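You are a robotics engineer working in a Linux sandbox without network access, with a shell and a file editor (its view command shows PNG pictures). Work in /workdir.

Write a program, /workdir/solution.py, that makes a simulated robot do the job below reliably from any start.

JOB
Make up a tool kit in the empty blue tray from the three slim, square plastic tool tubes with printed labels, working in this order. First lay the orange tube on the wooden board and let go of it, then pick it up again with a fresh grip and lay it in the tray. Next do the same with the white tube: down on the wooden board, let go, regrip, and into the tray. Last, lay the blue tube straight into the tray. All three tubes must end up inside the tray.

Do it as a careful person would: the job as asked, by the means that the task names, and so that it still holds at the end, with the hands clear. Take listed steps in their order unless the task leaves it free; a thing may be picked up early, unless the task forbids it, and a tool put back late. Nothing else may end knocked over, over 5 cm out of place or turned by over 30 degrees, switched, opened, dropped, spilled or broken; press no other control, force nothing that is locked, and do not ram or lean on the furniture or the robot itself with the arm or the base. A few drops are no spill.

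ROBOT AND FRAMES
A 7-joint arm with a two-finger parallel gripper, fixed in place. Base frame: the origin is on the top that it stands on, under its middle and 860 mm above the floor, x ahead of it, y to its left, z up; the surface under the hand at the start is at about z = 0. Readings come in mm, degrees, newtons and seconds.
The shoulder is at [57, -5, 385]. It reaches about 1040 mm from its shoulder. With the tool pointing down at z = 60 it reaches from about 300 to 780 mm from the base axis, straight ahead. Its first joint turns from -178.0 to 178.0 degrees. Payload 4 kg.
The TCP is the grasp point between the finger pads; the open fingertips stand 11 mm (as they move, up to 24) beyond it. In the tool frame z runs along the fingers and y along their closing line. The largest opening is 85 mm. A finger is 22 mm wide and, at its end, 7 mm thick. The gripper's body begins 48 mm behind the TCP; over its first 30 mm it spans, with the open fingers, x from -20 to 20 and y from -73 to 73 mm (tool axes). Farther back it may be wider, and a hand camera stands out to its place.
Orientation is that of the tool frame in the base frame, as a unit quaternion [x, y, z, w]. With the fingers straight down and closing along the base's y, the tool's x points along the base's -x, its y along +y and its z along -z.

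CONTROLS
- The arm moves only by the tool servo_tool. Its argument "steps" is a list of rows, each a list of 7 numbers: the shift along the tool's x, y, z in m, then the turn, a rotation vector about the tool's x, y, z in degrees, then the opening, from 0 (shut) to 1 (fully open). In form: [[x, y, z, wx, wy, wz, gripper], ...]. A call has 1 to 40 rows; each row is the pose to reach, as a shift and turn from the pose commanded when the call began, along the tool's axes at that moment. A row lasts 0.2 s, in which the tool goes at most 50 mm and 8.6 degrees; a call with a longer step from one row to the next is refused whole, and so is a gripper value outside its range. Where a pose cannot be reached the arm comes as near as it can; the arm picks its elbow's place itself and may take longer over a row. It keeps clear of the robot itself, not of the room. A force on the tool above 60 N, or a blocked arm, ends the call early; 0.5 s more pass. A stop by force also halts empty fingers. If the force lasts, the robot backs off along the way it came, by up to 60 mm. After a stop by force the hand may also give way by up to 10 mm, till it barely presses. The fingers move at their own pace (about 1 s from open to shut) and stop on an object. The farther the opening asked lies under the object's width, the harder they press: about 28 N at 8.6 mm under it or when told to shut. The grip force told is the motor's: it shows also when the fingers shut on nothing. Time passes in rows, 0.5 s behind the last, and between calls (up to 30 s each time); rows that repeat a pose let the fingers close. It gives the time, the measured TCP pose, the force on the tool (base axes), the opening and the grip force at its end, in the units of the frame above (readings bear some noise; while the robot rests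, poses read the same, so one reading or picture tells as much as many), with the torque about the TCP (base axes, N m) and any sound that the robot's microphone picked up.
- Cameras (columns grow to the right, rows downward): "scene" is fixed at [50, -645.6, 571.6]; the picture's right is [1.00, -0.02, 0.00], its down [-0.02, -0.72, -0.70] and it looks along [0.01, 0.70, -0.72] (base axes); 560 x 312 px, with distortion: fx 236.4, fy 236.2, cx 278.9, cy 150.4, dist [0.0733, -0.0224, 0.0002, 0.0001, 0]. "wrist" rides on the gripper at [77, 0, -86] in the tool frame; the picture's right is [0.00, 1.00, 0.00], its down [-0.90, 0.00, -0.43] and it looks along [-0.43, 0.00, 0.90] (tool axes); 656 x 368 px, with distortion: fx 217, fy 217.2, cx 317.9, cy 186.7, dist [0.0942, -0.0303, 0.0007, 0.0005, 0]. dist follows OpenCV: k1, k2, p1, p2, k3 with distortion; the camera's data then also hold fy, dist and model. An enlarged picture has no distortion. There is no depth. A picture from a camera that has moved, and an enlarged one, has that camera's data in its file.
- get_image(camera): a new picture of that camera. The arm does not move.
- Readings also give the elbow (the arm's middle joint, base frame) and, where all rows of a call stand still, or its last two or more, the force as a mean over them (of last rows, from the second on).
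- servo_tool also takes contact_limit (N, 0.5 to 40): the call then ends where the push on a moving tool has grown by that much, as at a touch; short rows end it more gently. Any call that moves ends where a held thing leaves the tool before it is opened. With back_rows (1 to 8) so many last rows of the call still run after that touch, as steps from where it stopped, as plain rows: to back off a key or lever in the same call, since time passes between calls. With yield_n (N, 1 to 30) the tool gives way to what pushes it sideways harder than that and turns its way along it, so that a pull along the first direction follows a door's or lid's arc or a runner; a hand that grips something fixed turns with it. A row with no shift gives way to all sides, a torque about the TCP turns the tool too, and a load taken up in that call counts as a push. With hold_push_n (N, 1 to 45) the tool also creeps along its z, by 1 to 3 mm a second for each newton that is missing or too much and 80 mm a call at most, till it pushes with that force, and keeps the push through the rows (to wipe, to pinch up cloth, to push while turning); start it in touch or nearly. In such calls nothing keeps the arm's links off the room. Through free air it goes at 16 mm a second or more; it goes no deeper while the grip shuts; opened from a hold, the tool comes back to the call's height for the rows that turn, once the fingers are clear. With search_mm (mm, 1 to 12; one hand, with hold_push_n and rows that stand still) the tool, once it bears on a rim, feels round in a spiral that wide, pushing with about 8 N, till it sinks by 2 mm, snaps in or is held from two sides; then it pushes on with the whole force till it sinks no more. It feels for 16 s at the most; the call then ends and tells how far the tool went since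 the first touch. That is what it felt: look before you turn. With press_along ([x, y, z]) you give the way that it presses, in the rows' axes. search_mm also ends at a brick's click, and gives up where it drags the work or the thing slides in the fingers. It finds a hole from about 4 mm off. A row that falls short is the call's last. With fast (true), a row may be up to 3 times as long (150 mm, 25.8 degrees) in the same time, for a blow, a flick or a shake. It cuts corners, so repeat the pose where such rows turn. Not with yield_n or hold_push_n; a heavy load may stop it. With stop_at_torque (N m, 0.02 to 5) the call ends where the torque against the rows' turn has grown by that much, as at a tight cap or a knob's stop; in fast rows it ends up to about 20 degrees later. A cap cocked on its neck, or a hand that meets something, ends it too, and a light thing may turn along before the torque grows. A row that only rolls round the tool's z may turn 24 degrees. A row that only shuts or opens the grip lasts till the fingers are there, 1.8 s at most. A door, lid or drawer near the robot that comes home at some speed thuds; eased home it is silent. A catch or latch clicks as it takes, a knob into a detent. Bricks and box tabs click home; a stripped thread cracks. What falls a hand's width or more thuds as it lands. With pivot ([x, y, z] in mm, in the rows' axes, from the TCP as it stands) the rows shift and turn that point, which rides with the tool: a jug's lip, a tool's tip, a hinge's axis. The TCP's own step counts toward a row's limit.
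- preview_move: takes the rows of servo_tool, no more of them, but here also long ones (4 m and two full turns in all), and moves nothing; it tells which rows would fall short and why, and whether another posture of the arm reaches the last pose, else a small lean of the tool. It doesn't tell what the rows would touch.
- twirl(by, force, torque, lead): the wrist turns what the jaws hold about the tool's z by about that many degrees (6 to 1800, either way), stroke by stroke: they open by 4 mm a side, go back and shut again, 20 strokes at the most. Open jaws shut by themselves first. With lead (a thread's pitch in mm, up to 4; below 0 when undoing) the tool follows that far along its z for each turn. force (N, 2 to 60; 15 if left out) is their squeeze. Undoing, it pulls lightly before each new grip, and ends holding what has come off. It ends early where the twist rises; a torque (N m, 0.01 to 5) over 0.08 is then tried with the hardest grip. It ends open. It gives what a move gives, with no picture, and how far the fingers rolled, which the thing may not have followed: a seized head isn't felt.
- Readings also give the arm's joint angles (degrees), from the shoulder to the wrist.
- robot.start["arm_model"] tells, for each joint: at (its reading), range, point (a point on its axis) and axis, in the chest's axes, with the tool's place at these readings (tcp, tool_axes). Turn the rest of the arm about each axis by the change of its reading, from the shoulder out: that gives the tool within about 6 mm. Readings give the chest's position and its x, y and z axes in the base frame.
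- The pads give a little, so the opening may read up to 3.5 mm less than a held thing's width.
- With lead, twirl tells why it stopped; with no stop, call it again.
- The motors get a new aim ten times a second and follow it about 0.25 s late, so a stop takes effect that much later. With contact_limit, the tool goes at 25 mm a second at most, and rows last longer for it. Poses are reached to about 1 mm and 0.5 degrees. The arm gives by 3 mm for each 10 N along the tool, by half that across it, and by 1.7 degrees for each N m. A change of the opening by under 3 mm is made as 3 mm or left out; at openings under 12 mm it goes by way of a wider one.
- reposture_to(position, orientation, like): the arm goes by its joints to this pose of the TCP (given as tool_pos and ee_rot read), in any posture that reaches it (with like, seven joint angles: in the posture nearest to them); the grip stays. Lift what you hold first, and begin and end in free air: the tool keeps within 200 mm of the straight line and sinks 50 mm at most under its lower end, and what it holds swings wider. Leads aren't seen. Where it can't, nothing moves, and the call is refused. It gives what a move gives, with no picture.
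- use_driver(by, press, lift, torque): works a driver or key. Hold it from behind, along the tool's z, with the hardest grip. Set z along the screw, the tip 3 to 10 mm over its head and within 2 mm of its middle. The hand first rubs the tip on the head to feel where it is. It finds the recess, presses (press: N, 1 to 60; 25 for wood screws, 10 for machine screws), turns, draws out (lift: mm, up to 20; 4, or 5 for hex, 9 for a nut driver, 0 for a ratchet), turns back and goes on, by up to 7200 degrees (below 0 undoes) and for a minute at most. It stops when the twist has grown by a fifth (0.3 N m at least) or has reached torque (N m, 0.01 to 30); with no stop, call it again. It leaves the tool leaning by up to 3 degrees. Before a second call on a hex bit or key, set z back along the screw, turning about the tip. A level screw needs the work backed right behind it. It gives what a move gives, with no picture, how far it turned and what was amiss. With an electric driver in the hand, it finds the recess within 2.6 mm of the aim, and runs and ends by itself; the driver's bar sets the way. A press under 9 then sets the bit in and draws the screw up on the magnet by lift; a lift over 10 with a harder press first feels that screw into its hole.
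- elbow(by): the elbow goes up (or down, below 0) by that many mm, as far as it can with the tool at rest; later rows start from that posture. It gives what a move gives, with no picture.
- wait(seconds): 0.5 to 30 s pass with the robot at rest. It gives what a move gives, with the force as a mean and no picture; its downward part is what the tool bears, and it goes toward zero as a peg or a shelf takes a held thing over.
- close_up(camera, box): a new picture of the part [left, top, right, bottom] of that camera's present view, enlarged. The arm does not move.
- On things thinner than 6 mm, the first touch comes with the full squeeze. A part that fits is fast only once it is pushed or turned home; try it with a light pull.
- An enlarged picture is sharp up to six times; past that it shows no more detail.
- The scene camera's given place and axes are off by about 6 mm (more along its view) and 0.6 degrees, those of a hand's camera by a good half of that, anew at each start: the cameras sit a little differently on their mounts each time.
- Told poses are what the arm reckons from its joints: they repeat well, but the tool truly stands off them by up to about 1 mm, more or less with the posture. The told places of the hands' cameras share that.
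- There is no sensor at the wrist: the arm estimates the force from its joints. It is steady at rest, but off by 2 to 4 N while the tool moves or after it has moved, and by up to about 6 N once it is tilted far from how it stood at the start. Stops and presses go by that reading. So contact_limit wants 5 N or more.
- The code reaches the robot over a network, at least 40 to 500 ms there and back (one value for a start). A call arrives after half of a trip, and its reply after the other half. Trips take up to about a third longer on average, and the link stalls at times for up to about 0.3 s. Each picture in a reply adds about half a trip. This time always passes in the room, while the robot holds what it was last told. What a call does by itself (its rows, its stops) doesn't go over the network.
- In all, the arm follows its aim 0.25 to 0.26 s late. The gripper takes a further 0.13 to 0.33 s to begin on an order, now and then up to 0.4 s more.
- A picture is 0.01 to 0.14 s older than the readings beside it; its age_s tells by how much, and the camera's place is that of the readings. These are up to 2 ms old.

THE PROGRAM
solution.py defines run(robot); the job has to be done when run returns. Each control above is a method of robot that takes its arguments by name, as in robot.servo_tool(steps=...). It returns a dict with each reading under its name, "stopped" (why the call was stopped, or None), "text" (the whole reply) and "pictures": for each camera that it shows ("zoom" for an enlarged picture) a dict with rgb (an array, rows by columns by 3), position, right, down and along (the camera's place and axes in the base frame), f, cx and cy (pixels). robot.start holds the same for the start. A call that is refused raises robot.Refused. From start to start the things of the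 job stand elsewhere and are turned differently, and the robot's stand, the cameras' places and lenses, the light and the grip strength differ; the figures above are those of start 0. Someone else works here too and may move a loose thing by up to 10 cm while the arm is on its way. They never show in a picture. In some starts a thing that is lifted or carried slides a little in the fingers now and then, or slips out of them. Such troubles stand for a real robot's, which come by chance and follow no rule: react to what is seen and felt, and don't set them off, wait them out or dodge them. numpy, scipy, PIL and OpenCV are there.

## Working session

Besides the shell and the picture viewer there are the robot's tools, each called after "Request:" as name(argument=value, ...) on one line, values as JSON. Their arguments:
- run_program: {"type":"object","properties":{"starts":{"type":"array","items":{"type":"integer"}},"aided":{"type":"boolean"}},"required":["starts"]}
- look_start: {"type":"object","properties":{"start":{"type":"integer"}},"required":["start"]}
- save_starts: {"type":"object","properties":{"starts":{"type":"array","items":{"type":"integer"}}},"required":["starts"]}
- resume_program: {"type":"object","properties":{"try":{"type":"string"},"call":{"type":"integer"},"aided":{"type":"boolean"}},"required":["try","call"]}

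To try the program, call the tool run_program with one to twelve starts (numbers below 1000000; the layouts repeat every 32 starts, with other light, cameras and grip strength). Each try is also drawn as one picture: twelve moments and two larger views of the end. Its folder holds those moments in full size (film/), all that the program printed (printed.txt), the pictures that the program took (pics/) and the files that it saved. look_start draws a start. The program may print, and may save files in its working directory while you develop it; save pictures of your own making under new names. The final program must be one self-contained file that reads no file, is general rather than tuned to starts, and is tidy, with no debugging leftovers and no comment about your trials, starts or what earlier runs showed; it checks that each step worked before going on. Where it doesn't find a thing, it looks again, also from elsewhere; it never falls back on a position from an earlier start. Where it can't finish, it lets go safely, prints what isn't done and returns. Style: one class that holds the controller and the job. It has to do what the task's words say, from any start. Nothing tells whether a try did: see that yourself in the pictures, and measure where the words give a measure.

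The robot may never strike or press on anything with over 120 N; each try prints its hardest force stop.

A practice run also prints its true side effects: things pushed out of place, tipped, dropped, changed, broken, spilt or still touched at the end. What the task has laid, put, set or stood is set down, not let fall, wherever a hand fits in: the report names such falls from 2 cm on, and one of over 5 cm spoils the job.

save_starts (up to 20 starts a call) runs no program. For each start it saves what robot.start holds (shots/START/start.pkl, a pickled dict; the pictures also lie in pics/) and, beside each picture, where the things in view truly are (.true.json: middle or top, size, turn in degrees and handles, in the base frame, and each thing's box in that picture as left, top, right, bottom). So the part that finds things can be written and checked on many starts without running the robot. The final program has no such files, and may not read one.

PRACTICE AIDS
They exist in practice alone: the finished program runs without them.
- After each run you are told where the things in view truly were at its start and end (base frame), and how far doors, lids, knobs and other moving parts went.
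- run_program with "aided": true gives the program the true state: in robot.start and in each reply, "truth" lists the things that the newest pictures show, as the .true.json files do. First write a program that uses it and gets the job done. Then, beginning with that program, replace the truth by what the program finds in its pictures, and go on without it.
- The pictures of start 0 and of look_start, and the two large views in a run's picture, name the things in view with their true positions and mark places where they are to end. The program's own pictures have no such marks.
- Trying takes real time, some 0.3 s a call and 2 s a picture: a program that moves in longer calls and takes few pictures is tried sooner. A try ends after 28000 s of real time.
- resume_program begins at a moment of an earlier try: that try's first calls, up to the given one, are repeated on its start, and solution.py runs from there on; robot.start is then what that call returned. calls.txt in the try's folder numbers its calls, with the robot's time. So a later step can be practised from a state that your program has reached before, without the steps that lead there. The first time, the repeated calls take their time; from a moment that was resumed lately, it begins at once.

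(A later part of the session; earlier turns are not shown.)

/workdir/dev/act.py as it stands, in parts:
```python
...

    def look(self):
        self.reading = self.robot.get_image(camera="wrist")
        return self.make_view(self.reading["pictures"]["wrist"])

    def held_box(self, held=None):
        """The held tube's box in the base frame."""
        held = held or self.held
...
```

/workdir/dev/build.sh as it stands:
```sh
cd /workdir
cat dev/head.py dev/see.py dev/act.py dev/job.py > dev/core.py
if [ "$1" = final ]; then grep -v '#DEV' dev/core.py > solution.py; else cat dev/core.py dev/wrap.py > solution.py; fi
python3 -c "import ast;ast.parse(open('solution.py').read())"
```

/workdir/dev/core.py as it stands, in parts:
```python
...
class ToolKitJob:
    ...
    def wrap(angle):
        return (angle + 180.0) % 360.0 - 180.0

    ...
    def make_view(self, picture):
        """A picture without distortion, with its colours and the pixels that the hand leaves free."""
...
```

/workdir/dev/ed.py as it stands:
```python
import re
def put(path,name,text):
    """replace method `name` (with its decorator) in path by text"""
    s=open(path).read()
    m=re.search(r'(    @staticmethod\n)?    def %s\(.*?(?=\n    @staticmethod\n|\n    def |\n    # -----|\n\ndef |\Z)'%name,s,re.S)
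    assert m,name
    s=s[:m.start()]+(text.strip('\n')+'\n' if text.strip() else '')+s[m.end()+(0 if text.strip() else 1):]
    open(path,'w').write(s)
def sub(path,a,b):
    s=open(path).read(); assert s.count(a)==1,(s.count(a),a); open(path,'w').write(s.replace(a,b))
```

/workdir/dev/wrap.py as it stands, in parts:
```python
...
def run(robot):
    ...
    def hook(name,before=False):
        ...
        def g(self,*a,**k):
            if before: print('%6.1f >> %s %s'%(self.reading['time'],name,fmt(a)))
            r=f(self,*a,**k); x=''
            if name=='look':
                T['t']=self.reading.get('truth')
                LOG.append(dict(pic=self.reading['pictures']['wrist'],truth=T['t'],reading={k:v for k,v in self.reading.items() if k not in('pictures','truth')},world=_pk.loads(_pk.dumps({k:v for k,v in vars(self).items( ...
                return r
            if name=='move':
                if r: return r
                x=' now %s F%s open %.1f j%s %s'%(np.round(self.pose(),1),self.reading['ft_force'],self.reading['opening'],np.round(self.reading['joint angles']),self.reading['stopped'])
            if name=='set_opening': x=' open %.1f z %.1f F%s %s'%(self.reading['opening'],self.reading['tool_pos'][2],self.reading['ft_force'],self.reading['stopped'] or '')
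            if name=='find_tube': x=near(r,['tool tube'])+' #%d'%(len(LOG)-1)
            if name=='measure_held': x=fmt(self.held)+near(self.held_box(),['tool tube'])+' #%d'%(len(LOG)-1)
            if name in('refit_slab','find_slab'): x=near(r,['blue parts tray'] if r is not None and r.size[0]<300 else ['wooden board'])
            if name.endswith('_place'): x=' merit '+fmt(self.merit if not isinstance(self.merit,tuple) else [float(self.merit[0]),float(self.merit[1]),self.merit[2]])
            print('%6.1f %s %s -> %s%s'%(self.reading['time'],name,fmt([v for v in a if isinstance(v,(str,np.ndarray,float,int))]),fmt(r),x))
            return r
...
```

Request:
run_program(starts=[3,7,9], aided=true)

```text
start 3: the program crashed; ended at 11 s after 6 calls; force stops 0; side effects: none; picture: runs/007_start3/film.png
truly, at the start (base frame, mm): tool tube middle [455.0, -78.0, 9.0], turned -176.0 degrees; wooden board top [250.0, -245.0, 30.0], turned -45.0 degrees; blue parts tray top [639.0, -105.0, 4.0], turned 139.0 degrees; tool tube middle [62.0, -342.0, 9.0], turned -37.0 degrees; tool tube middle [272.0, -585.0, 9.0], turned 123.0 degrees; anodised end cover middle [328.0, -322.0, 41.0], turned -33.0 degrees; wooden board middle [250.0, -245.0, 15.0], turned -42.0 degrees; steel flange middle [201.0, -153.0, 46.0], turned -45.0 degrees; water bottle middle [474.0, 92.0, 144.0], turned 5.0 degrees; parts tray middle [639.0, -105.0, 18.0], turned 139.0 degrees; lid middle [396.0, 141.0, 284.0], turned -45.0 degrees; water bottle middle [396.0, 141.0, 144.0], turned -45.0 degrees
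truly, at the end (base frame, mm): tool tube middle [455.0, -78.0, 9.0], turned -176.0 degrees; wooden board top [250.0, -245.0, 30.0], turned -45.0 degrees; blue parts tray top [639.0, -105.0, 4.0], turned 139.0 degrees; tool tube middle [62.0, -342.0, 9.0], turned -37.0 degrees; tool tube middle [272.0, -585.0, 9.0], turned 123.0 degrees
   2.2 find_slab [[420. 270.  30.]] -> <[ 246.8 -247.9   15. ] y138 p0 s0.64> ERR [-3.2 -2.9  0. ] 0.4 tilt 0
Traceback (most recent call last):
  File "solution.py", line 936, in run
    try: _run(robot)
         ~~~~^^^^^^^
  File "solution.py", line 892, in run
    ToolKitJob(robot).run()
    ~~~~~~~~~~~~~~~~~~~~~^^
  File "solution.py", line 885, in run
    self.survey()
    ~~~~~~~~~~~^^
  File "solution.py", line 639, in survey
    views = [self.overview(azimuth) for azimuth in self.sweep_azimuths()]
             ~~~~~~~~~~~~~^^^^^^^^^
  File "solution.py", line 620, in overview
    self.travel(np.array([*(self.shoulder[:2] + radius * outward), SURVEY_HEIGHT, 0, *(12 * outward)]))
    ~~~~~~~~~~~^^^^^^^^^^^^^^^^^^^^^^^^^^^^^^^^^^^^^^^^^^^^^^^^^^^^^^^^^^^^^^^^^^^^^^^^^^^^^^^^^^^^^^^^
  File "solution.py", line 574, in travel
    start, opening = self.pose(), max(self.opening, self.reading["opening"])
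                     ~~~~~~~~~^^
  File "solution.py", line 445, in pose
    place, axes = self.tool()
                  ~~~~~~~~~^^
  File "solution.py", line 442, in tool
    return np.array(self.reading["tool_pos"], float), Rotation.from_quat(self.reading["ee_rot"]).as_matrix()
                    ~~~~~~~~~~~~^^^^^^^^^^^^
KeyError: 'tool_pos'

start 7: the program crashed; ended at 12 s after 5 calls; force stops 0; side effects: none; picture: runs/007_start7/film.png
truly, at the start (base frame, mm): tool tube middle [478.0, 404.0, 9.0], turned 135.0 degrees; wooden board top [400.0, 17.0, 30.0], turned 0.0 degrees; blue parts tray top [647.0, 375.0, 4.0], turned 8.0 degrees; tool tube middle [341.0, -216.0, 9.0], turned 166.0 degrees; tool tube middle [499.0, -165.0, 9.0], turned -172.0 degrees; anodised end cover middle [510.0, 17.0, 41.0], turned 12.0 degrees; wooden board middle [400.0, 17.0, 15.0], turned 3.0 degrees; steel flange middle [300.0, 47.0, 46.0], turned 0.0 degrees; lid middle [320.0, 400.0, 284.0], turned 50.0 degrees; parts tray middle [647.0, 375.0, 18.0], turned 8.0 degrees; water bottle middle [320.0, 400.0, 144.0], turned 50.0 degrees; lid middle [230.0, 380.0, 284.0], turned 0.0 degrees
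truly, at the end (base frame, mm): tool tube middle [478.0, 404.0, 9.0], turned 135.0 degrees; wooden board top [400.0, 17.0, 30.0], turned 0.0 degrees; blue parts tray top [647.0, 375.0, 4.0], turned 8.0 degrees; tool tube middle [341.0, -216.0, 9.0], turned 166.0 degrees; tool tube middle [499.0, -165.0, 9.0], turned -172.0 degrees; anodised end cover middle [510.0, 17.0, 41.0], turned 12.0 degrees
   2.2 find_slab [[420. 270.  30.]] -> None
Traceback (most recent call last):
  File "solution.py", line 936, in run
    try: _run(robot)
         ~~~~^^^^^^^
  File "solution.py", line 892, in run
    ToolKitJob(robot).run()
    ~~~~~~~~~~~~~~~~~~~~~^^
  File "solution.py", line 885, in run
    self.survey()
    ~~~~~~~~~~~^^
  File "solution.py", line 636, in survey
    self.board = self.find_slab([self.overview(azimuth)], self.wood, BOARD)
                 ~~~~~~~~~~~~~~^^^^^^^^^^^^^^^^^^^^^^^^^^^^^^^^^^^^^^^^^^^^
  File "solution.py", line 931, in g
    print('%6.1f %s %s -> %s%s'%(self.reading['time'],name,fmt([v for v in a if isinstance(v,(str,np.ndarray,float,int))]),fmt(r),x))
                                 ~~~~~~~~~~~~^^^^^^^^
KeyError: 'time'

start 9: the program crashed; ended at 14 s after 6 calls; force stops 0; side effects: none; picture: runs/007_start9/film.png
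truly, at the start (base frame, mm): tool tube middle [460.0, 259.0, 9.0], turned 90.0 degrees; wooden board top [400.0, 9.0, 30.0], turned 0.0 degrees; blue parts tray top [620.0, 330.0, 4.0], turned 145.0 degrees; tool tube middle [421.0, -270.0, 9.0], turned 142.0 degrees; tool tube middle [550.0, -271.0, 9.0], turned 84.0 degrees; anodised end cover middle [510.0, 9.0, 41.0], turned 12.0 degrees; wooden board middle [400.0, 9.0, 15.0], turned 3.0 degrees; steel flange middle [300.0, 39.0, 46.0], turned 0.0 degrees; lid middle [320.0, 400.0, 284.0], turned 50.0 degrees; parts tray middle [620.0, 330.0, 18.0], turned 145.0 degrees
truly, at the end (base frame, mm): tool tube middle [460.0, 259.0, 9.0], turned 90.0 degrees; wooden board top [400.0, 9.0, 30.0], turned 0.0 degrees; blue parts tray top [620.0, 330.0, 4.0], turned 145.0 degrees; tool tube middle [421.0, -270.0, 9.0], turned 142.0 degrees; tool tube middle [550.0, -271.0, 9.0], turned 84.0 degrees
   1.8 find_slab [[420. 270.  30.]] -> <[396.6  21.4  15. ] y4 p0 s0.61> ERR [-3.4 12.4  0. ] 0.7 tilt 0
Traceback (most recent call last):
  File "solution.py", line 936, in run
    try: _run(robot)
         ~~~~^^^^^^^
  File "solution.py", line 892, in run
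    ToolKitJob(robot).run()
    ~~~~~~~~~~~~~~~~~~~~~^^
  File "solution.py", line 885, in run
    self.survey()
    ~~~~~~~~~~~^^
  File "solution.py", line 639, in survey
    views = [self.overview(azimuth) for azimuth in self.sweep_azimuths()]
             ~~~~~~~~~~~~~^^^^^^^^^
  File "solution.py", line 620, in overview
    self.travel(np.array([*(self.shoulder[:2] + radius * outward), SURVEY_HEIGHT, 0, *(12 * outward)]))
    ~~~~~~~~~~~^^^^^^^^^^^^^^^^^^^^^^^^^^^^^^^^^^^^^^^^^^^^^^^^^^^^^^^^^^^^^^^^^^^^^^^^^^^^^^^^^^^^^^^^
  File "solution.py", line 574, in travel
    start, opening = self.pose(), max(self.opening, self.reading["opening"])
                     ~~~~~~~~~^^
  File "solution.py", line 445, in pose
    place, axes = self.tool()
                  ~~~~~~~~~^^
  File "solution.py", line 442, in tool
    return np.array(self.reading["tool_pos"], float), Rotation.from_quat(self.reading["ee_rot"]).as_matrix()
                    ~~~~~~~~~~~~^^^^^^^^^^^^
KeyError: 'tool_pos'
```

```bash
cd /workdir && python3 - <<'E'
import sys; sys.path.insert(0,'dev')
from ed import *
put('dev/act.py','look','''
    def look(self):
        reply = self.robot.get_image(camera="wrist")
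        self.shot = reply #DEV
        return self.make_view(reply["pictures"]["wrist"])
''')
sub('dev/wrap.py',"T['t']=self.reading.get('truth')","T['t']=self.shot.get('truth')")
sub('dev/wrap.py',"pic=self.reading['pictures']['wrist']","pic=self.shot['pictures']['wrist']")
sub('dev/wrap.py',"not in('robot','reading')","not in('robot','reading','shot')")
import pickle
L=pickle.load(open('runs/007_start3/log.pkl','rb'))
print(L[0]['reading'])
E
sh dev/build.sh
```

```text
{'stopped': None, 'text': 'taken', 'taken': ''}
```

Request:
run_program(starts=[3,7,9], aided=true)

```text
start 3: the program crashed; ended at 118 s after 68 calls; force stops 0; side effects: none; picture: runs/008_start3/film.png
truly, at the start (base frame, mm): tool tube middle [455.0, -78.0, 9.0], turned -176.0 degrees; wooden board top [250.0, -245.0, 30.0], turned -45.0 degrees; blue parts tray top [639.0, -105.0, 4.0], turned 139.0 degrees; tool tube middle [62.0, -342.0, 9.0], turned -37.0 degrees; tool tube middle [272.0, -585.0, 9.0], turned 123.0 degrees; anodised end cover middle [328.0, -322.0, 41.0], turned -33.0 degrees; wooden board middle [250.0, -245.0, 15.0], turned -42.0 degrees; steel flange middle [201.0, -153.0, 46.0], turned -45.0 degrees; water bottle middle [474.0, 92.0, 144.0], turned 5.0 degrees; parts tray middle [639.0, -105.0, 18.0], turned 139.0 degrees; lid middle [396.0, 141.0, 284.0], turned -45.0 degrees; water bottle middle [396.0, 141.0, 144.0], turned -45.0 degrees
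truly, at the end (base frame, mm): tool tube middle [247.0, -250.0, 39.0], turned -162.0 degrees; wooden board top [250.0, -245.0, 30.0], turned -45.0 degrees; blue parts tray top [639.0, -105.0, 4.0], turned 139.0 degrees; tool tube middle [62.0, -342.0, 9.0], turned -37.0 degrees; tool tube middle [272.0, -585.0, 9.0], turned 123.0 degrees; lid middle [463.0, 209.0, 284.0], turned 55.0 degrees; lid middle [396.0, 141.0, 284.0], turned -45.0 degrees; lid middle [544.0, 156.0, 284.0], turned 105.0 degrees; lid middle [474.0, 92.0, 284.0], turned 5.0 degrees; lid middle [262.0, 375.0, 284.0], turned 155.0 degrees; water bottle middle [463.0, 209.0, 144.0], turned 55.0 degrees; water bottle middle [396.0, 141.0, 144.0], turned -45.0 degrees; water bottle middle [544.0, 156.0, 144.0], turned 105.0 degrees; water bottle middle [474.0, 92.0, 144.0], turned 5.0 degrees; water bottle middle [262.0, 375.0, 144.0], turned 155.0 degrees; spray bottle trigger middle [71.0, 285.0, 225.0], turned to -0.0 degrees (shut 0.0, open 20.0)
truly, parts that move: spray bottle trigger turns from 0 (shut) to 20 (open) degrees: -0 at the start, -0 to -0 on the way, -0 at the end
4.6   17.5] y49 p0 s0.82> ERR [-6.6  0.4 13.5] -0.5 tilt None
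  93.0 find_tube [orange] -> None #13
 100.3 find_slab [[260. 140.  35.]] -> <[ 634.7 -101.8   17.5] y48 p0 s0.84> ERR [-4.3  3.2 13.5] -0.8 tilt None
 100.3 find_tube [orange] -> None #14
 103.4 find_slab [[260. 140.  35.]] -> <[ 633.4 -104.6   17.5] y49 p0 s0.90> ERR [-5.6  0.4 13.5] 0.0 tilt None
 103.4 find_tube [orange] -> None #15
 106.5 find_slab [[260. 140.  35.]] -> <[ 633.9 -106.3   17.5] y49 p0 s0.92> ERR [-5.1 -1.3 13.5] 0.0 tilt None
 106.5 find_tube [orange] -> None #16
 109.4 find_slab [[260. 140.  35.]] -> <[ 634.8 -108.    17.5] y49 p0 s0.98> ERR [-4.2 -3.  13.5] 0.2 tilt None
 109.4 find_tube [orange] -> None #17
 112.3 find_slab [[260. 140.  35.]] -> <[ 636.6 -108.5   17.5] y49 p0 s0.97> ERR [-2.4 -3.5 13.5] 0.0 tilt None
 112.3 find_tube [orange] -> None #18
 115.1 find_slab [[260. 140.  35.]] -> <[ 637.7 -108.5   17.5] y49 p0 s0.96> ERR [-1.3 -3.5 13.5] 0.4 tilt None
 115.1 find_tube [orange] -> None #19
 118.0 find_slab [[260. 140.  35.]] -> <[ 638.3 -109.1   17.5] y49 p0 s0.91> ERR [-0.7 -4.1 13.5] 0.3 tilt None
 118.0 find_tube [orange] -> None #20
Traceback (most recent call last):
  File "solution.py", line 937, in run
    try: _run(robot)
         ~~~~^^^^^^^
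  File "solution.py", line 893, in run
    ToolKitJob(robot).run()
    ~~~~~~~~~~~~~~~~~~~~~^^
  File "solution.py", line 888, in run
    self.transfer(colour, goal)
    ~~~~~~~~~~~~~^^^^^^^^^^^^^^
  File "solution.py", line 919, in g
    r=f(self,*a,**k); x=''
  File "solution.py", line 878, in transfer
    if self.pick(colour, failed) and self.lay(colour, goal) and self.lies_on(colour, goal):
                                                                ~~~~~~~~~~~~^^^^^^^^^^^^^^
  File "solution.py", line 919, in g
    r=f(self,*a,**k); x=''
  File "solution.py", line 871, in lies_on
    tube = self.find_tube([self.look()], colour) or self.search_tube(colour, self.tubes[colour].centre)
                                                    ~~~~~~~~~~~~~~~~^^^^^^^^^^^^^^^^^^^^^^^^^^^^^^^^^^^
  File "solution.py", line 919, in g
    r=f(self,*a,**k); x=''
  File "solution.py", line 686, in search_tube
    raise RuntimeError(f"the {colour} tube is not found")
RuntimeError: the orange tube is not found

start 7: the program crashed; ended at 232 s after 121 calls; force stops 0; side effects: none; picture: runs/008_start7/film.png
truly, at the start (base frame, mm): tool tube middle [478.0, 404.0, 9.0], turned 135.0 degrees; wooden board top [400.0, 17.0, 30.0], turned 0.0 degrees; blue parts tray top [647.0, 375.0, 4.0], turned 8.0 degrees; tool tube middle [341.0, -216.0, 9.0], turned 166.0 degrees; tool tube middle [499.0, -165.0, 9.0], turned -172.0 degrees; anodised end cover middle [510.0, 17.0, 41.0], turned 12.0 degrees; wooden board middle [400.0, 17.0, 15.0], turned 3.0 degrees; steel flange middle [300.0, 47.0, 46.0], turned 0.0 degrees; lid middle [320.0, 400.0, 284.0], turned 50.0 degrees; parts tray middle [647.0, 375.0, 18.0], turned 8.0 degrees; water bottle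 middle [320.0, 400.0, 144.0], turned 50.0 degrees; lid middle [230.0, 380.0, 284.0], turned 0.0 degrees
truly, at the end (base frame, mm): tool tube middle [682.0, 333.0, 13.0], turned 97.0 degrees; wooden board top [400.0, 17.0, 30.0], turned 0.0 degrees; blue parts tray top [647.0, 375.0, 4.0], turned 8.0 degrees; tool tube middle [639.0, 422.0, 13.0], turned -83.0 degrees; tool tube middle [626.0, 325.0, 13.0], turned -68.0 degrees; lid middle [-30.0, 450.0, 284.0], turned -160.0 degrees; lid middle [230.0, 475.0, 284.0], turned 100.0 degrees; lid middle [230.0, 380.0, 284.0], turned 0.0 degrees; lid middle [325.0, 495.0, 284.0], turned 150.0 degrees; lid middle [320.0, 400.0, 284.0], turned 50.0 degrees; water bottle middle [-30.0, 450.0, 144.0], turned -160.0 degrees; spray bottle trigger middle [-102.0, 252.0, 225.0], turned to -0.0 degrees (shut 0.0, open 20.0); water bottle middle [230.0, 475.0, 144.0], turned 100.0 degrees; water bottle middle [230.0, 380.0, 144.0], turned 0.0 degrees; water bottle middle [325.0, 495.0, 144.0], turned 150.0 degrees; spray bottle middle [-70.0, 270.0, 135.0], turned 30.0 degrees
truly, parts that move: spray bottle trigger turns from 0 (shut) to 20 (open) degrees: -0 at the start, -0 to -0 on the way, -0 at the end; workbench end cabinet second drawer slides from 0 (shut) to 410 (open) mm: 0 at the start, 0 to 0 on the way, 0 at the end; workbench end cabinet third drawer slides from 0 (shut) to 410 (open) mm: 0 at the start, 0 to 0 on the way, 0 at the end
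[260. 140.  35.]] -> <[645.8 382.8  17.5] y97 p0 s0.87> ERR [-1.2  7.8 13.5] -1.0 tilt None
 202.5 find_tube [blue] -> None #23
 207.4 find_slab [[260. 140.  35.]] -> <[657.8 387.1  17.5] y97 p0 s0.88> ERR [10.8 12.1 13.5] -0.5 tilt None
 207.4 find_tube [blue] -> None #24
 213.9 find_slab [[260. 140.  35.]] -> <[653.6 387.8  17.5] y98 p0 s0.88> ERR [ 6.6 12.8 13.5] -0.3 tilt None
 213.9 find_tube [blue] -> None #25
 217.2 find_slab [[260. 140.  35.]] -> <[648.7 383.8  17.5] y97 p0 s0.95> ERR [ 1.7  8.8 13.5] -0.8 tilt None
 217.2 find_tube [blue] -> None #26
 223.8 find_slab [[260. 140.  35.]] -> <[645.5 380.3  17.5] y97 p0 s0.97> ERR [-1.5  5.3 13.5] -0.7 tilt None
 223.8 find_tube [blue] -> None #27
 226.5 find_slab [[260. 140.  35.]] -> <[642.1 379.2  17.5] y98 p0 s0.95> ERR [-4.9  4.2 13.5] -0.4 tilt None
 226.5 find_tube [blue] -> None #28
 229.2 find_slab [[260. 140.  35.]] -> <[639.5 377.4  17.5] y98 p0 s0.90> ERR [-7.5  2.4 13.5] -0.3 tilt None
 229.2 find_tube [blue] -> None #29
 232.0 find_slab [[260. 140.  35.]] -> <[634.9 374.6  17.5] y97 p0 s0.64> ERR [-12.1  -0.4  13.5] -0.7 tilt None
 232.0 find_tube [blue] -> None #30
Traceback (most recent call last):
  File "solution.py", line 937, in run
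    try: _run(robot)
         ~~~~^^^^^^^
  File "solution.py", line 893, in run
    ToolKitJob(robot).run()
    ~~~~~~~~~~~~~~~~~~~~~^^
  File "solution.py", line 888, in run
    self.transfer(colour, goal)
    ~~~~~~~~~~~~~^^^^^^^^^^^^^^
  File "solution.py", line 919, in g
    r=f(self,*a,**k); x=''
  File "solution.py", line 878, in transfer
    if self.pick(colour, failed) and self.lay(colour, goal) and self.lies_on(colour, goal):
                                                                ~~~~~~~~~~~~^^^^^^^^^^^^^^
  File "solution.py", line 919, in g
    r=f(self,*a,**k); x=''
  File "solution.py", line 871, in lies_on
    tube = self.find_tube([self.look()], colour) or self.search_tube(colour, self.tubes[colour].centre)
                                                    ~~~~~~~~~~~~~~~~^^^^^^^^^^^^^^^^^^^^^^^^^^^^^^^^^^^
  File "solution.py", line 919, in g
    r=f(self,*a,**k); x=''
  File "solution.py", line 686, in search_tube
    raise RuntimeError(f"the {colour} tube is not found")
RuntimeError: the blue tube is not found

start 9: the program ran to its end; ended at 242 s after 123 calls; force stops 0; side effects: none; picture: runs/008_start9/film.png
truly, at the start (base frame, mm): tool tube middle [460.0, 259.0, 9.0], turned 90.0 degrees; wooden board top [400.0, 9.0, 30.0], turned 0.0 degrees; blue parts tray top [620.0, 330.0, 4.0], turned 145.0 degrees; tool tube middle [421.0, -270.0, 9.0], turned 142.0 degrees; tool tube middle [550.0, -271.0, 9.0], turned 84.0 degrees; anodised end cover middle [510.0, 9.0, 41.0], turned 12.0 degrees; wooden board middle [400.0, 9.0, 15.0], turned 3.0 degrees; steel flange middle [300.0, 39.0, 46.0], turned 0.0 degrees; lid middle [320.0, 400.0, 284.0], turned 50.0 degrees; parts tray middle [620.0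, 330.0, 18.0], turned 145.0 degrees
truly, at the end (base frame, mm): tool tube middle [577.0, 297.0, 13.0], turned 70.0 degrees; wooden board top [400.0, 9.0, 30.0], turned 0.0 degrees; blue parts tray top [620.0, 330.0, 4.0], turned 145.0 degrees; tool tube middle [618.0, 277.0, 13.0], turned -124.0 degrees; tool tube middle [638.0, 388.0, 13.0], turned 70.0 degrees; anodised end cover middle [510.0, 9.0, 41.0], turned 12.0 degrees; wooden board middle [400.0, 9.0, 15.0], turned 3.0 degrees; steel flange middle [300.0, 39.0, 46.0], turned 0.0 degrees
truly, parts that move: spray bottle trigger turns from 0 (shut) to 20 (open) degrees: -0 at the start, -0 to -0 on the way, -0 at the end; workbench end cabinet third drawer slides from 0 (shut) to 410 (open) mm: 0 at the start, 0 to 0 on the way, 0 at the end
 [0.5 2.4 0.2] 0.4 tilt 0 #20
 178.2 refit_slab [] -> None
 178.2 >> search_tray []
 187.4 find_slab [[260. 140.  35.]] -> <[624.  327.   17.5] y56 p0 s0.87> ERR [ 4.  -3.  13.5] 1.0 tilt None
 187.4 search_tray [] -> None
 187.4 choose_tray_place [] -> [639. 381.  30.  38.   0.   0.] merit [0.82,0.82,[54. 18. 15.]]
 194.7 measure_held [] -> None<[ 0.4 -0.  17.5] y0 p0> ERR [ 0.7  1.6 -0.6] -0.1 tilt 0 #22
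 194.7 refit_slab [] -> <[623.1 333.9  17.5] y55 p0 s0.76> ERR [ 3.1  3.9 13.5] 0.3 tilt None
 194.7 choose_tray_place [] -> [639. 388.  30.  36.   0.   0.] merit [0.84,0.84,[54. 18. 15.]]
 201.2 move [[639. 388.  26.  36.   0.   0.]] -> False now [ 6.391e+02  3.897e+02  3.040e+01  3.610e+01  1.000e-01 -2.000e-01] F[0.1, 1.1, 2.3] open 18.0 j[ 25.  82. -36.  36.  39.  70.  23.] stopped in row 15: the force on the tool changed by as much as was asked; the commanded pose now lies on the row's line, as far along as the tool got
 202.9 set_opening [27.00] -> None open 27.3 z 30.3 F[0.4, 1.2, 1.8] 
 205.2 lay [blue,tray] -> True
 205.2 find_tube [blue] -> None #23
 205.2 >> search_tube [blue,[639. 390.  13.]]
 213.7 find_slab [[260. 140.  35.]] -> <[620.9 328.2  17.5] y55 p0 s0.81> ERR [ 0.9 -1.8 13.5] -0.2 tilt None
 213.7 find_tube [blue] -> None #24
 218.1 find_slab [[260. 140.  35.]] -> <[635.  326.1  17.5] y56 p0 s0.65> ERR [15.  -3.9 13.5] 0.8 tilt None
 218.1 find_tube [blue] -> None #25
 220.8 find_slab [[260. 140.  35.]] -> <[629.9 326.1  17.5] y56 p0 s0.83> ERR [ 9.9 -3.9 13.5] 0.7 tilt None
 220.8 find_tube [blue] -> None #26
 223.6 find_slab [[260. 140.  35.]] -> <[625.4 325.5  17.5] y56 p0 s0.86> ERR [ 5.4 -4.5 13.5] 0.8 tilt None
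 223.6 find_tube [blue] -> None #27
 226.4 find_slab [[260. 140.  35.]] -> <[621.7 324.   17.5] y56 p0 s0.91> ERR [ 1.7 -6.  13.5] 0.9 tilt None
 226.4 find_tube [blue] -> None #28
 229.4 find_slab [[260. 140.  35.]] -> <[621.2 325.7  17.5] y55 p0 s0.92> ERR [ 1.2 -4.3 13.5] 0.1 tilt None
 229.4 find_tube [blue] -> None #29
 233.8 find_slab [[260. 140.  35.]] -> <[618.5 329.2  17.5] y55 p0 s0.96> ERR [-1.5 -0.8 13.5] 0.2 tilt None
 233.8 find_tube [blue] -> None #30
 238.1 find_slab [[260. 140.  35.]] -> <[618.7 334.4  17.5] y55 p0 s0.86> ERR [-1.3  4.4 13.5] 0.4 tilt None
 238.1 find_tube [blue] -> <[624.6 273.8  13. ] y69 p0 s0.51> ERR [ 6.6 -3.2  0. ] 12.8 tilt 0 #31
 238.1 search_tube [blue,[639. 390.  13.]] -> <[624.6 273.8  13. ] y69 p0 s0.51>
 238.1 lies_on [blue,tray] -> True
 238.1 transfer [blue,tray] -> None
```

```bash
cd /workdir && cut -c1-210 runs/008_start9/printed.txt | head -90; cat > dev/mos.py <<'E'
import sys,pickle,cv2,numpy as np
def mosaic(ims,cols=2,out='dev/v.png',scale=1):
    ims=[np.ascontiguousarray(i) for i in ims]
    while len(ims)%cols: ims.append(np.zeros_like(ims[0]))
    m=np.vstack([np.hstack(ims[i:i+cols]) for i in range(0,len(ims),cols)])
    if scale!=1: m=cv2.resize(m,None,fx=scale,fy=scale,interpolation=cv2.INTER_AREA)
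    cv2.imwrite(out,m[...,::-1])
if __name__=='__main__':
    ims=[]
    for a in sys.argv[1:]:
        r,ks=a.split(':'); L=pickle.load(open(f'runs/{r}/log.pkl','rb'))
        for k in ks.split(','):
            im=L[int(k)]['pic']['rgb'].copy(); cv2.putText(im,f'{r[4:]} #{k}',(4,16),0,0.55,(255,0,255),2); ims.append(im)
    mosaic(ims,2 if len(ims)<=6 else 3,scale=1 if len(ims)<=6 else 0.8)
E
python3 dev/mos.py 008_start3:9,10,11,12 008_start9:22,23
```

```text
   1.8 find_slab [[420. 270.  30.]] -> <[396.6  21.4  15. ] y4 p0 s0.61> ERR [-3.4 12.4  0. ] 0.7 tilt 0
  32.7 find_slab [[420. 270.  30.]] -> <[398.1   5.2  15. ] y3 p0 s0.58>
  32.7 find_parts [] -> [<[509.2   1.8  47.5] y11 p0>,<[299.   25.   47.5] y45 p0>]
  32.7 find_bottles [] -> [<[-25. 450. 146.] y0 p0>,<[235. 475. 146.] y0 p0>,<[325. 400. 146.] y0 p0>,<[330. 495. 146.] y0 p0>,<[235. 380. 146.] y0 p0>]
  32.7 find_upstand [] -> <[172.3 565.   66. ] y-0 p0 s827.00>
  32.7 find_slab [[260. 140.  35.]] -> <[618.7 328.2  17.5] y55 p0 s0.56> ERR [-1.3 -1.8 13.5] -0.1 tilt None
  32.7 find_tube [orange] -> <[461.2 254.1   9. ] y90 p0 s0.90> ERR [ 1.2 -4.9  0. ] -0.0 tilt 0 #6
  32.7 find_tube [white] -> <[ 417.  -273.3    9. ] y142 p0 s0.84> ERR [-4.  -3.3  0. ] -0.3 tilt 0 #6
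  32.7 find_tube [blue] -> <[ 547.2 -274.7    9. ] y84 p0 s0.93> ERR [-2.8 -3.7  0. ] 0.3 tilt 0 #6
  32.7 >> transfer [orange,board]
  32.7 choose_grasp [] -> [461. 230.  27.  60.   0.   0.] w48 room1.00
  43.2 find_tube [orange] -> <[462.9 262.1   9. ] y90 p0 s0.97> ERR [2.9 3.1 0. ] -0.2 tilt 0 #7
  43.2 choose_grasp [] -> [463. 228.  27.  60.   0.   0.] w48 room1.00
  51.6 set_opening [6.00] -> None open 18.0 z 26.7 F[1.0, 1.3, 0.6] 
  55.2 pick [orange] -> True
  55.2 choose_board_place [] -> [391. -28.  57.  82.   0.   0.] merit 0.90
  58.8 measure_held [] -> None<[33.9 -0.  17.7] y0 p0> ERR [ 0.8  2.5 -0.4] 0.7 tilt 0 #8
  58.8 choose_board_place [] -> [391. -28.  57.  82.   0.   0.] merit 1.00
  64.1 move [[391. -28.  53.  82.   0.   0.]] -> False now [ 3.907e+02 -2.640e+01  5.650e+01  8.220e+01  2.000e-01 -0.000e+00] F[0.7, 0.9, 1.5] open 18.0 j[-21.  49. -23. 128.  74.  18.  11.] stopped in row 12:
  66.0 set_opening [48] -> None open 48.1 z 56.5 F[1.0, 0.7, 1.0] 
  68.0 lay [orange,board] -> True
  68.0 find_tube [orange] -> <[401.7   6.8  39. ] y78 p0 s0.68> ERR [4.7 3.8 0. ] 0.4 tilt 0 #9
  68.0 lies_on [orange,board] -> True
  68.0 transfer [orange,board] -> None
  68.0 >> transfer [orange,tray]
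  68.0 choose_grasp [] -> [395. -27.  57.  83.   0.   0.] w48 room1.00
  69.6 find_tube [orange] -> <[400.2   6.6  39. ] y76 p0 s0.73> ERR [3.2 3.6 0. ] -1.5 tilt 0 #10
  69.6 choose_grasp [] -> [392. -26.  57.  81.   0.   0.] w48 room0.97
  78.0 set_opening [6.00] -> None open 18.0 z 56.9 F[0.7, 0.7, 0.4] 
  81.6 pick [orange] -> True
  81.6 choose_tray_place [] -> [562. 274.  31.  41.   0.   0.] merit [0.95,0.91,[-45.  24.  15.]]
  85.9 measure_held [] -> None<[33.6  0.  18. ] y0 p0> ERR [ 1.4  3.7 -0.2] 0.0 tilt 0 #11
  85.9 refit_slab [] -> <[622.8 324.2  17.5] y56 p0 s0.76> ERR [ 2.8 -5.8 13.5] 0.6 tilt None
  85.9 choose_tray_place [] -> [566. 269.  31.  43.   0.   0.] merit [0.96,0.92,[-45.  24.  15.]]
  92.6 move [[566. 269.  27.  43.   0.   0.]] -> False now [ 5.668e+02  2.694e+02  3.070e+01  4.260e+01 -0.000e+00 -2.000e-01] F[0.6, 0.7, 0.6] open 18.0 j[ 10.  68. -35.  77.  45.  49.  12.] stopped in row 15:
  94.2 set_opening [27.00] -> None open 27.3 z 30.7 F[1.0, 1.0, 0.3] 
  96.5 lay [orange,tray] -> True
  96.5 find_tube [orange] -> <[580.6 299.2  13. ] y70 p0 s1.00> ERR [3.6 2.2 0. ] 0.3 tilt 0 #12
  96.5 lies_on [orange,tray] -> True
  96.5 transfer [orange,tray] -> None
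  96.5 >> transfer [white,board]
  96.5 choose_grasp [] -> [ 417. -273.   27.   -1.    0.    0.] w48 room1.00
 101.5 find_tube [white] -> <[ 420.3 -273.6    9. ] y142 p0 s0.93> ERR [-0.7 -3.6  0. ] -0.4 tilt 0 #13
 101.5 choose_grasp [] -> [ 420. -274.   27.   -1.    0.    0.] w48 room1.00
 109.9 set_opening [6.00] -> None open 18.0 z 26.6 F[1.7, 2.2, -0.1] 
 113.3 pick [white] -> True
 113.3 choose_board_place [] -> [400. -25.  57.  52.   0.   0.] merit 0.85
 117.5 measure_held [] -> None<[-0.3  0.  17.6] y0 p0> ERR [ 0.8  1.8 -0.3] 0.0 tilt 0 #14
 117.5 choose_board_place [] -> [400. -25.  57.  52.   0.   0.] merit 0.95
 122.8 move [[400. -25.  53.  52.   0.   0.]] -> False now [399.5 -23.9  56.4  51.9   0.    0. ] F[1.1, 0.3, 1.5] open 18.0 j[-15.  47. -15. 127.  58.  13.  -4.] stopped in row 11: the force on the tool changed
 124.8 set_opening [48] -> None open 48.1 z 56.4 F[1.0, 0.3, 1.1] 
 126.9 lay [white,board] -> True
 126.9 find_tube [white] -> <[401.2 -26.5  39. ] y48 p0 s0.84> ERR [ 3.2 -0.5  0. ] -0.4 tilt 0 #15
 126.9 lies_on [white,board] -> True
 126.9 transfer [white,board] -> None
 126.9 >> transfer [white,tray]
 126.9 choose_grasp [] -> [401. -27.  57.  52.   0.   0.] w48 room1.00
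 128.5 find_tube [white] -> <[401.  -26.5  39. ] y48 p0 s0.84> ERR [ 3.  -0.5  0. ] -0.3 tilt 0 #16
 128.5 choose_grasp [] -> [401. -26.  57.  52.   0.   0.] w48 room1.00
 137.1 set_opening [6.00] -> None open 18.0 z 57.2 F[-0.2, 1.7, 2.5] 
 140.7 pick [white] -> True
 140.7 choose_tray_place [] -> [622. 281.  31.  29.   0.   0.] merit [0.99,0.83,[-36. -24.   0.]]
 145.1 measure_held [] -> None<[-0.1  0.  18.2] y0 p0> ERR [0.9 0.8 0.4] 0.3 tilt 0 #17
 145.1 refit_slab [] -> <[620.  321.8  17.5] y55 p0 s0.71> ERR [-0.  -8.2 13.5] 0.4 tilt None
 145.1 choose_tray_place [] -> [619. 279.  31.  29.   0.   0.] merit [1.00,0.84,[-36. -24.   0.]]
 151.5 move [[619. 279.  27.  29.   0.   0.]] -> False now [ 6.187e+02  2.778e+02  3.140e+01  2.910e+01  1.000e-01 -1.000e-01] F[2.0, 2.2, 0.7] open 18.0 j[ 12.  72. -34.  63.  41.  56.   6.] stopped in row 14:
 153.2 set_opening [27.00] -> None open 27.3 z 31.3 F[2.1, 2.4, 0.0] 
 155.5 lay [white,tray] -> True
 155.5 find_tube [white] -> <[620.8 276.5  13. ] y55 p0 s0.99> ERR [ 2.8 -0.5  0. ] -0.6 tilt 0 #18
 155.5 lies_on [white,tray] -> True
 155.5 transfer [white,tray] -> None
 155.5 >> transfer [blue,tray]
 155.5 choose_grasp [] -> [ 547. -275.   27.  114.    0.    0.] w48 room1.00
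 160.0 find_tube [blue] -> <[ 552.3 -269.1    9. ] y83 p0 s0.97> ERR [2.3 1.9 0. ] -0.8 tilt 0 #19
 160.0 choose_grasp [] -> [ 552. -269.   27.  112.    0.    0.] w48 room1.00
 168.4 set_opening [6.00] -> None open 18.0 z 26.5 F[2.1, 1.1, 1.2] 
 171.9 pick [blue] -> True
 171.9 choose_tray_place [] -> [636. 376.  30.  37.   0.   0.] merit [0.81,0.81,[54. 18. 15.]]
 178.2 measure_held [] -> None<[ 0.4 -0.  17.5] y0 p0> ERR [0.5 2.4 0.2] 0.4 tilt 0 #20
 178.2 refit_slab [] -> None
 178.2 >> search_tray []
 187.4 find_slab [[260. 140.  35.]] -> <[624.  327.   17.5] y56 p0 s0.87> ERR [ 4.  -3.  13.5] 1.0 tilt None
 187.4 search_tray [] -> None
 187.4 choose_tray_place [] -> [639. 381.  30.  38.   0.   0.] merit [0.82,0.82,[54. 18. 15.]]
 194.7 measure_held [] -> None<[ 0.4 -0.  17.5] y0 p0> ERR [ 0.7  1.6 -0.6] -0.1 tilt 0 #22
 194.7 refit_slab [] -> <[623.1 333.9  17.5] y55 p0 s0.76> ERR [ 3.1  3.9 13.5] 0.3 tilt None
 194.7 choose_tray_place [] -> [639. 388.  30.  36.   0.   0.] merit [0.84,0.84,[54. 18. 15.]]
 201.2 move [[639. 388.  26.  36.   0.   0.]] -> False now [ 6.391e+02  3.897e+02  3.040e+01  3.610e+01  1.000e-01 -2.000e-01] F[0.1, 1.1, 2.3] open 18.0 j[ 25.  82. -36.  36.  39.  70.  23.] stopped in row 15:
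 202.9 set_opening [27.00] -> None open 27.3 z 30.3 F[0.4, 1.2, 1.8] 
 205.2 lay [blue,tray] -> True
```

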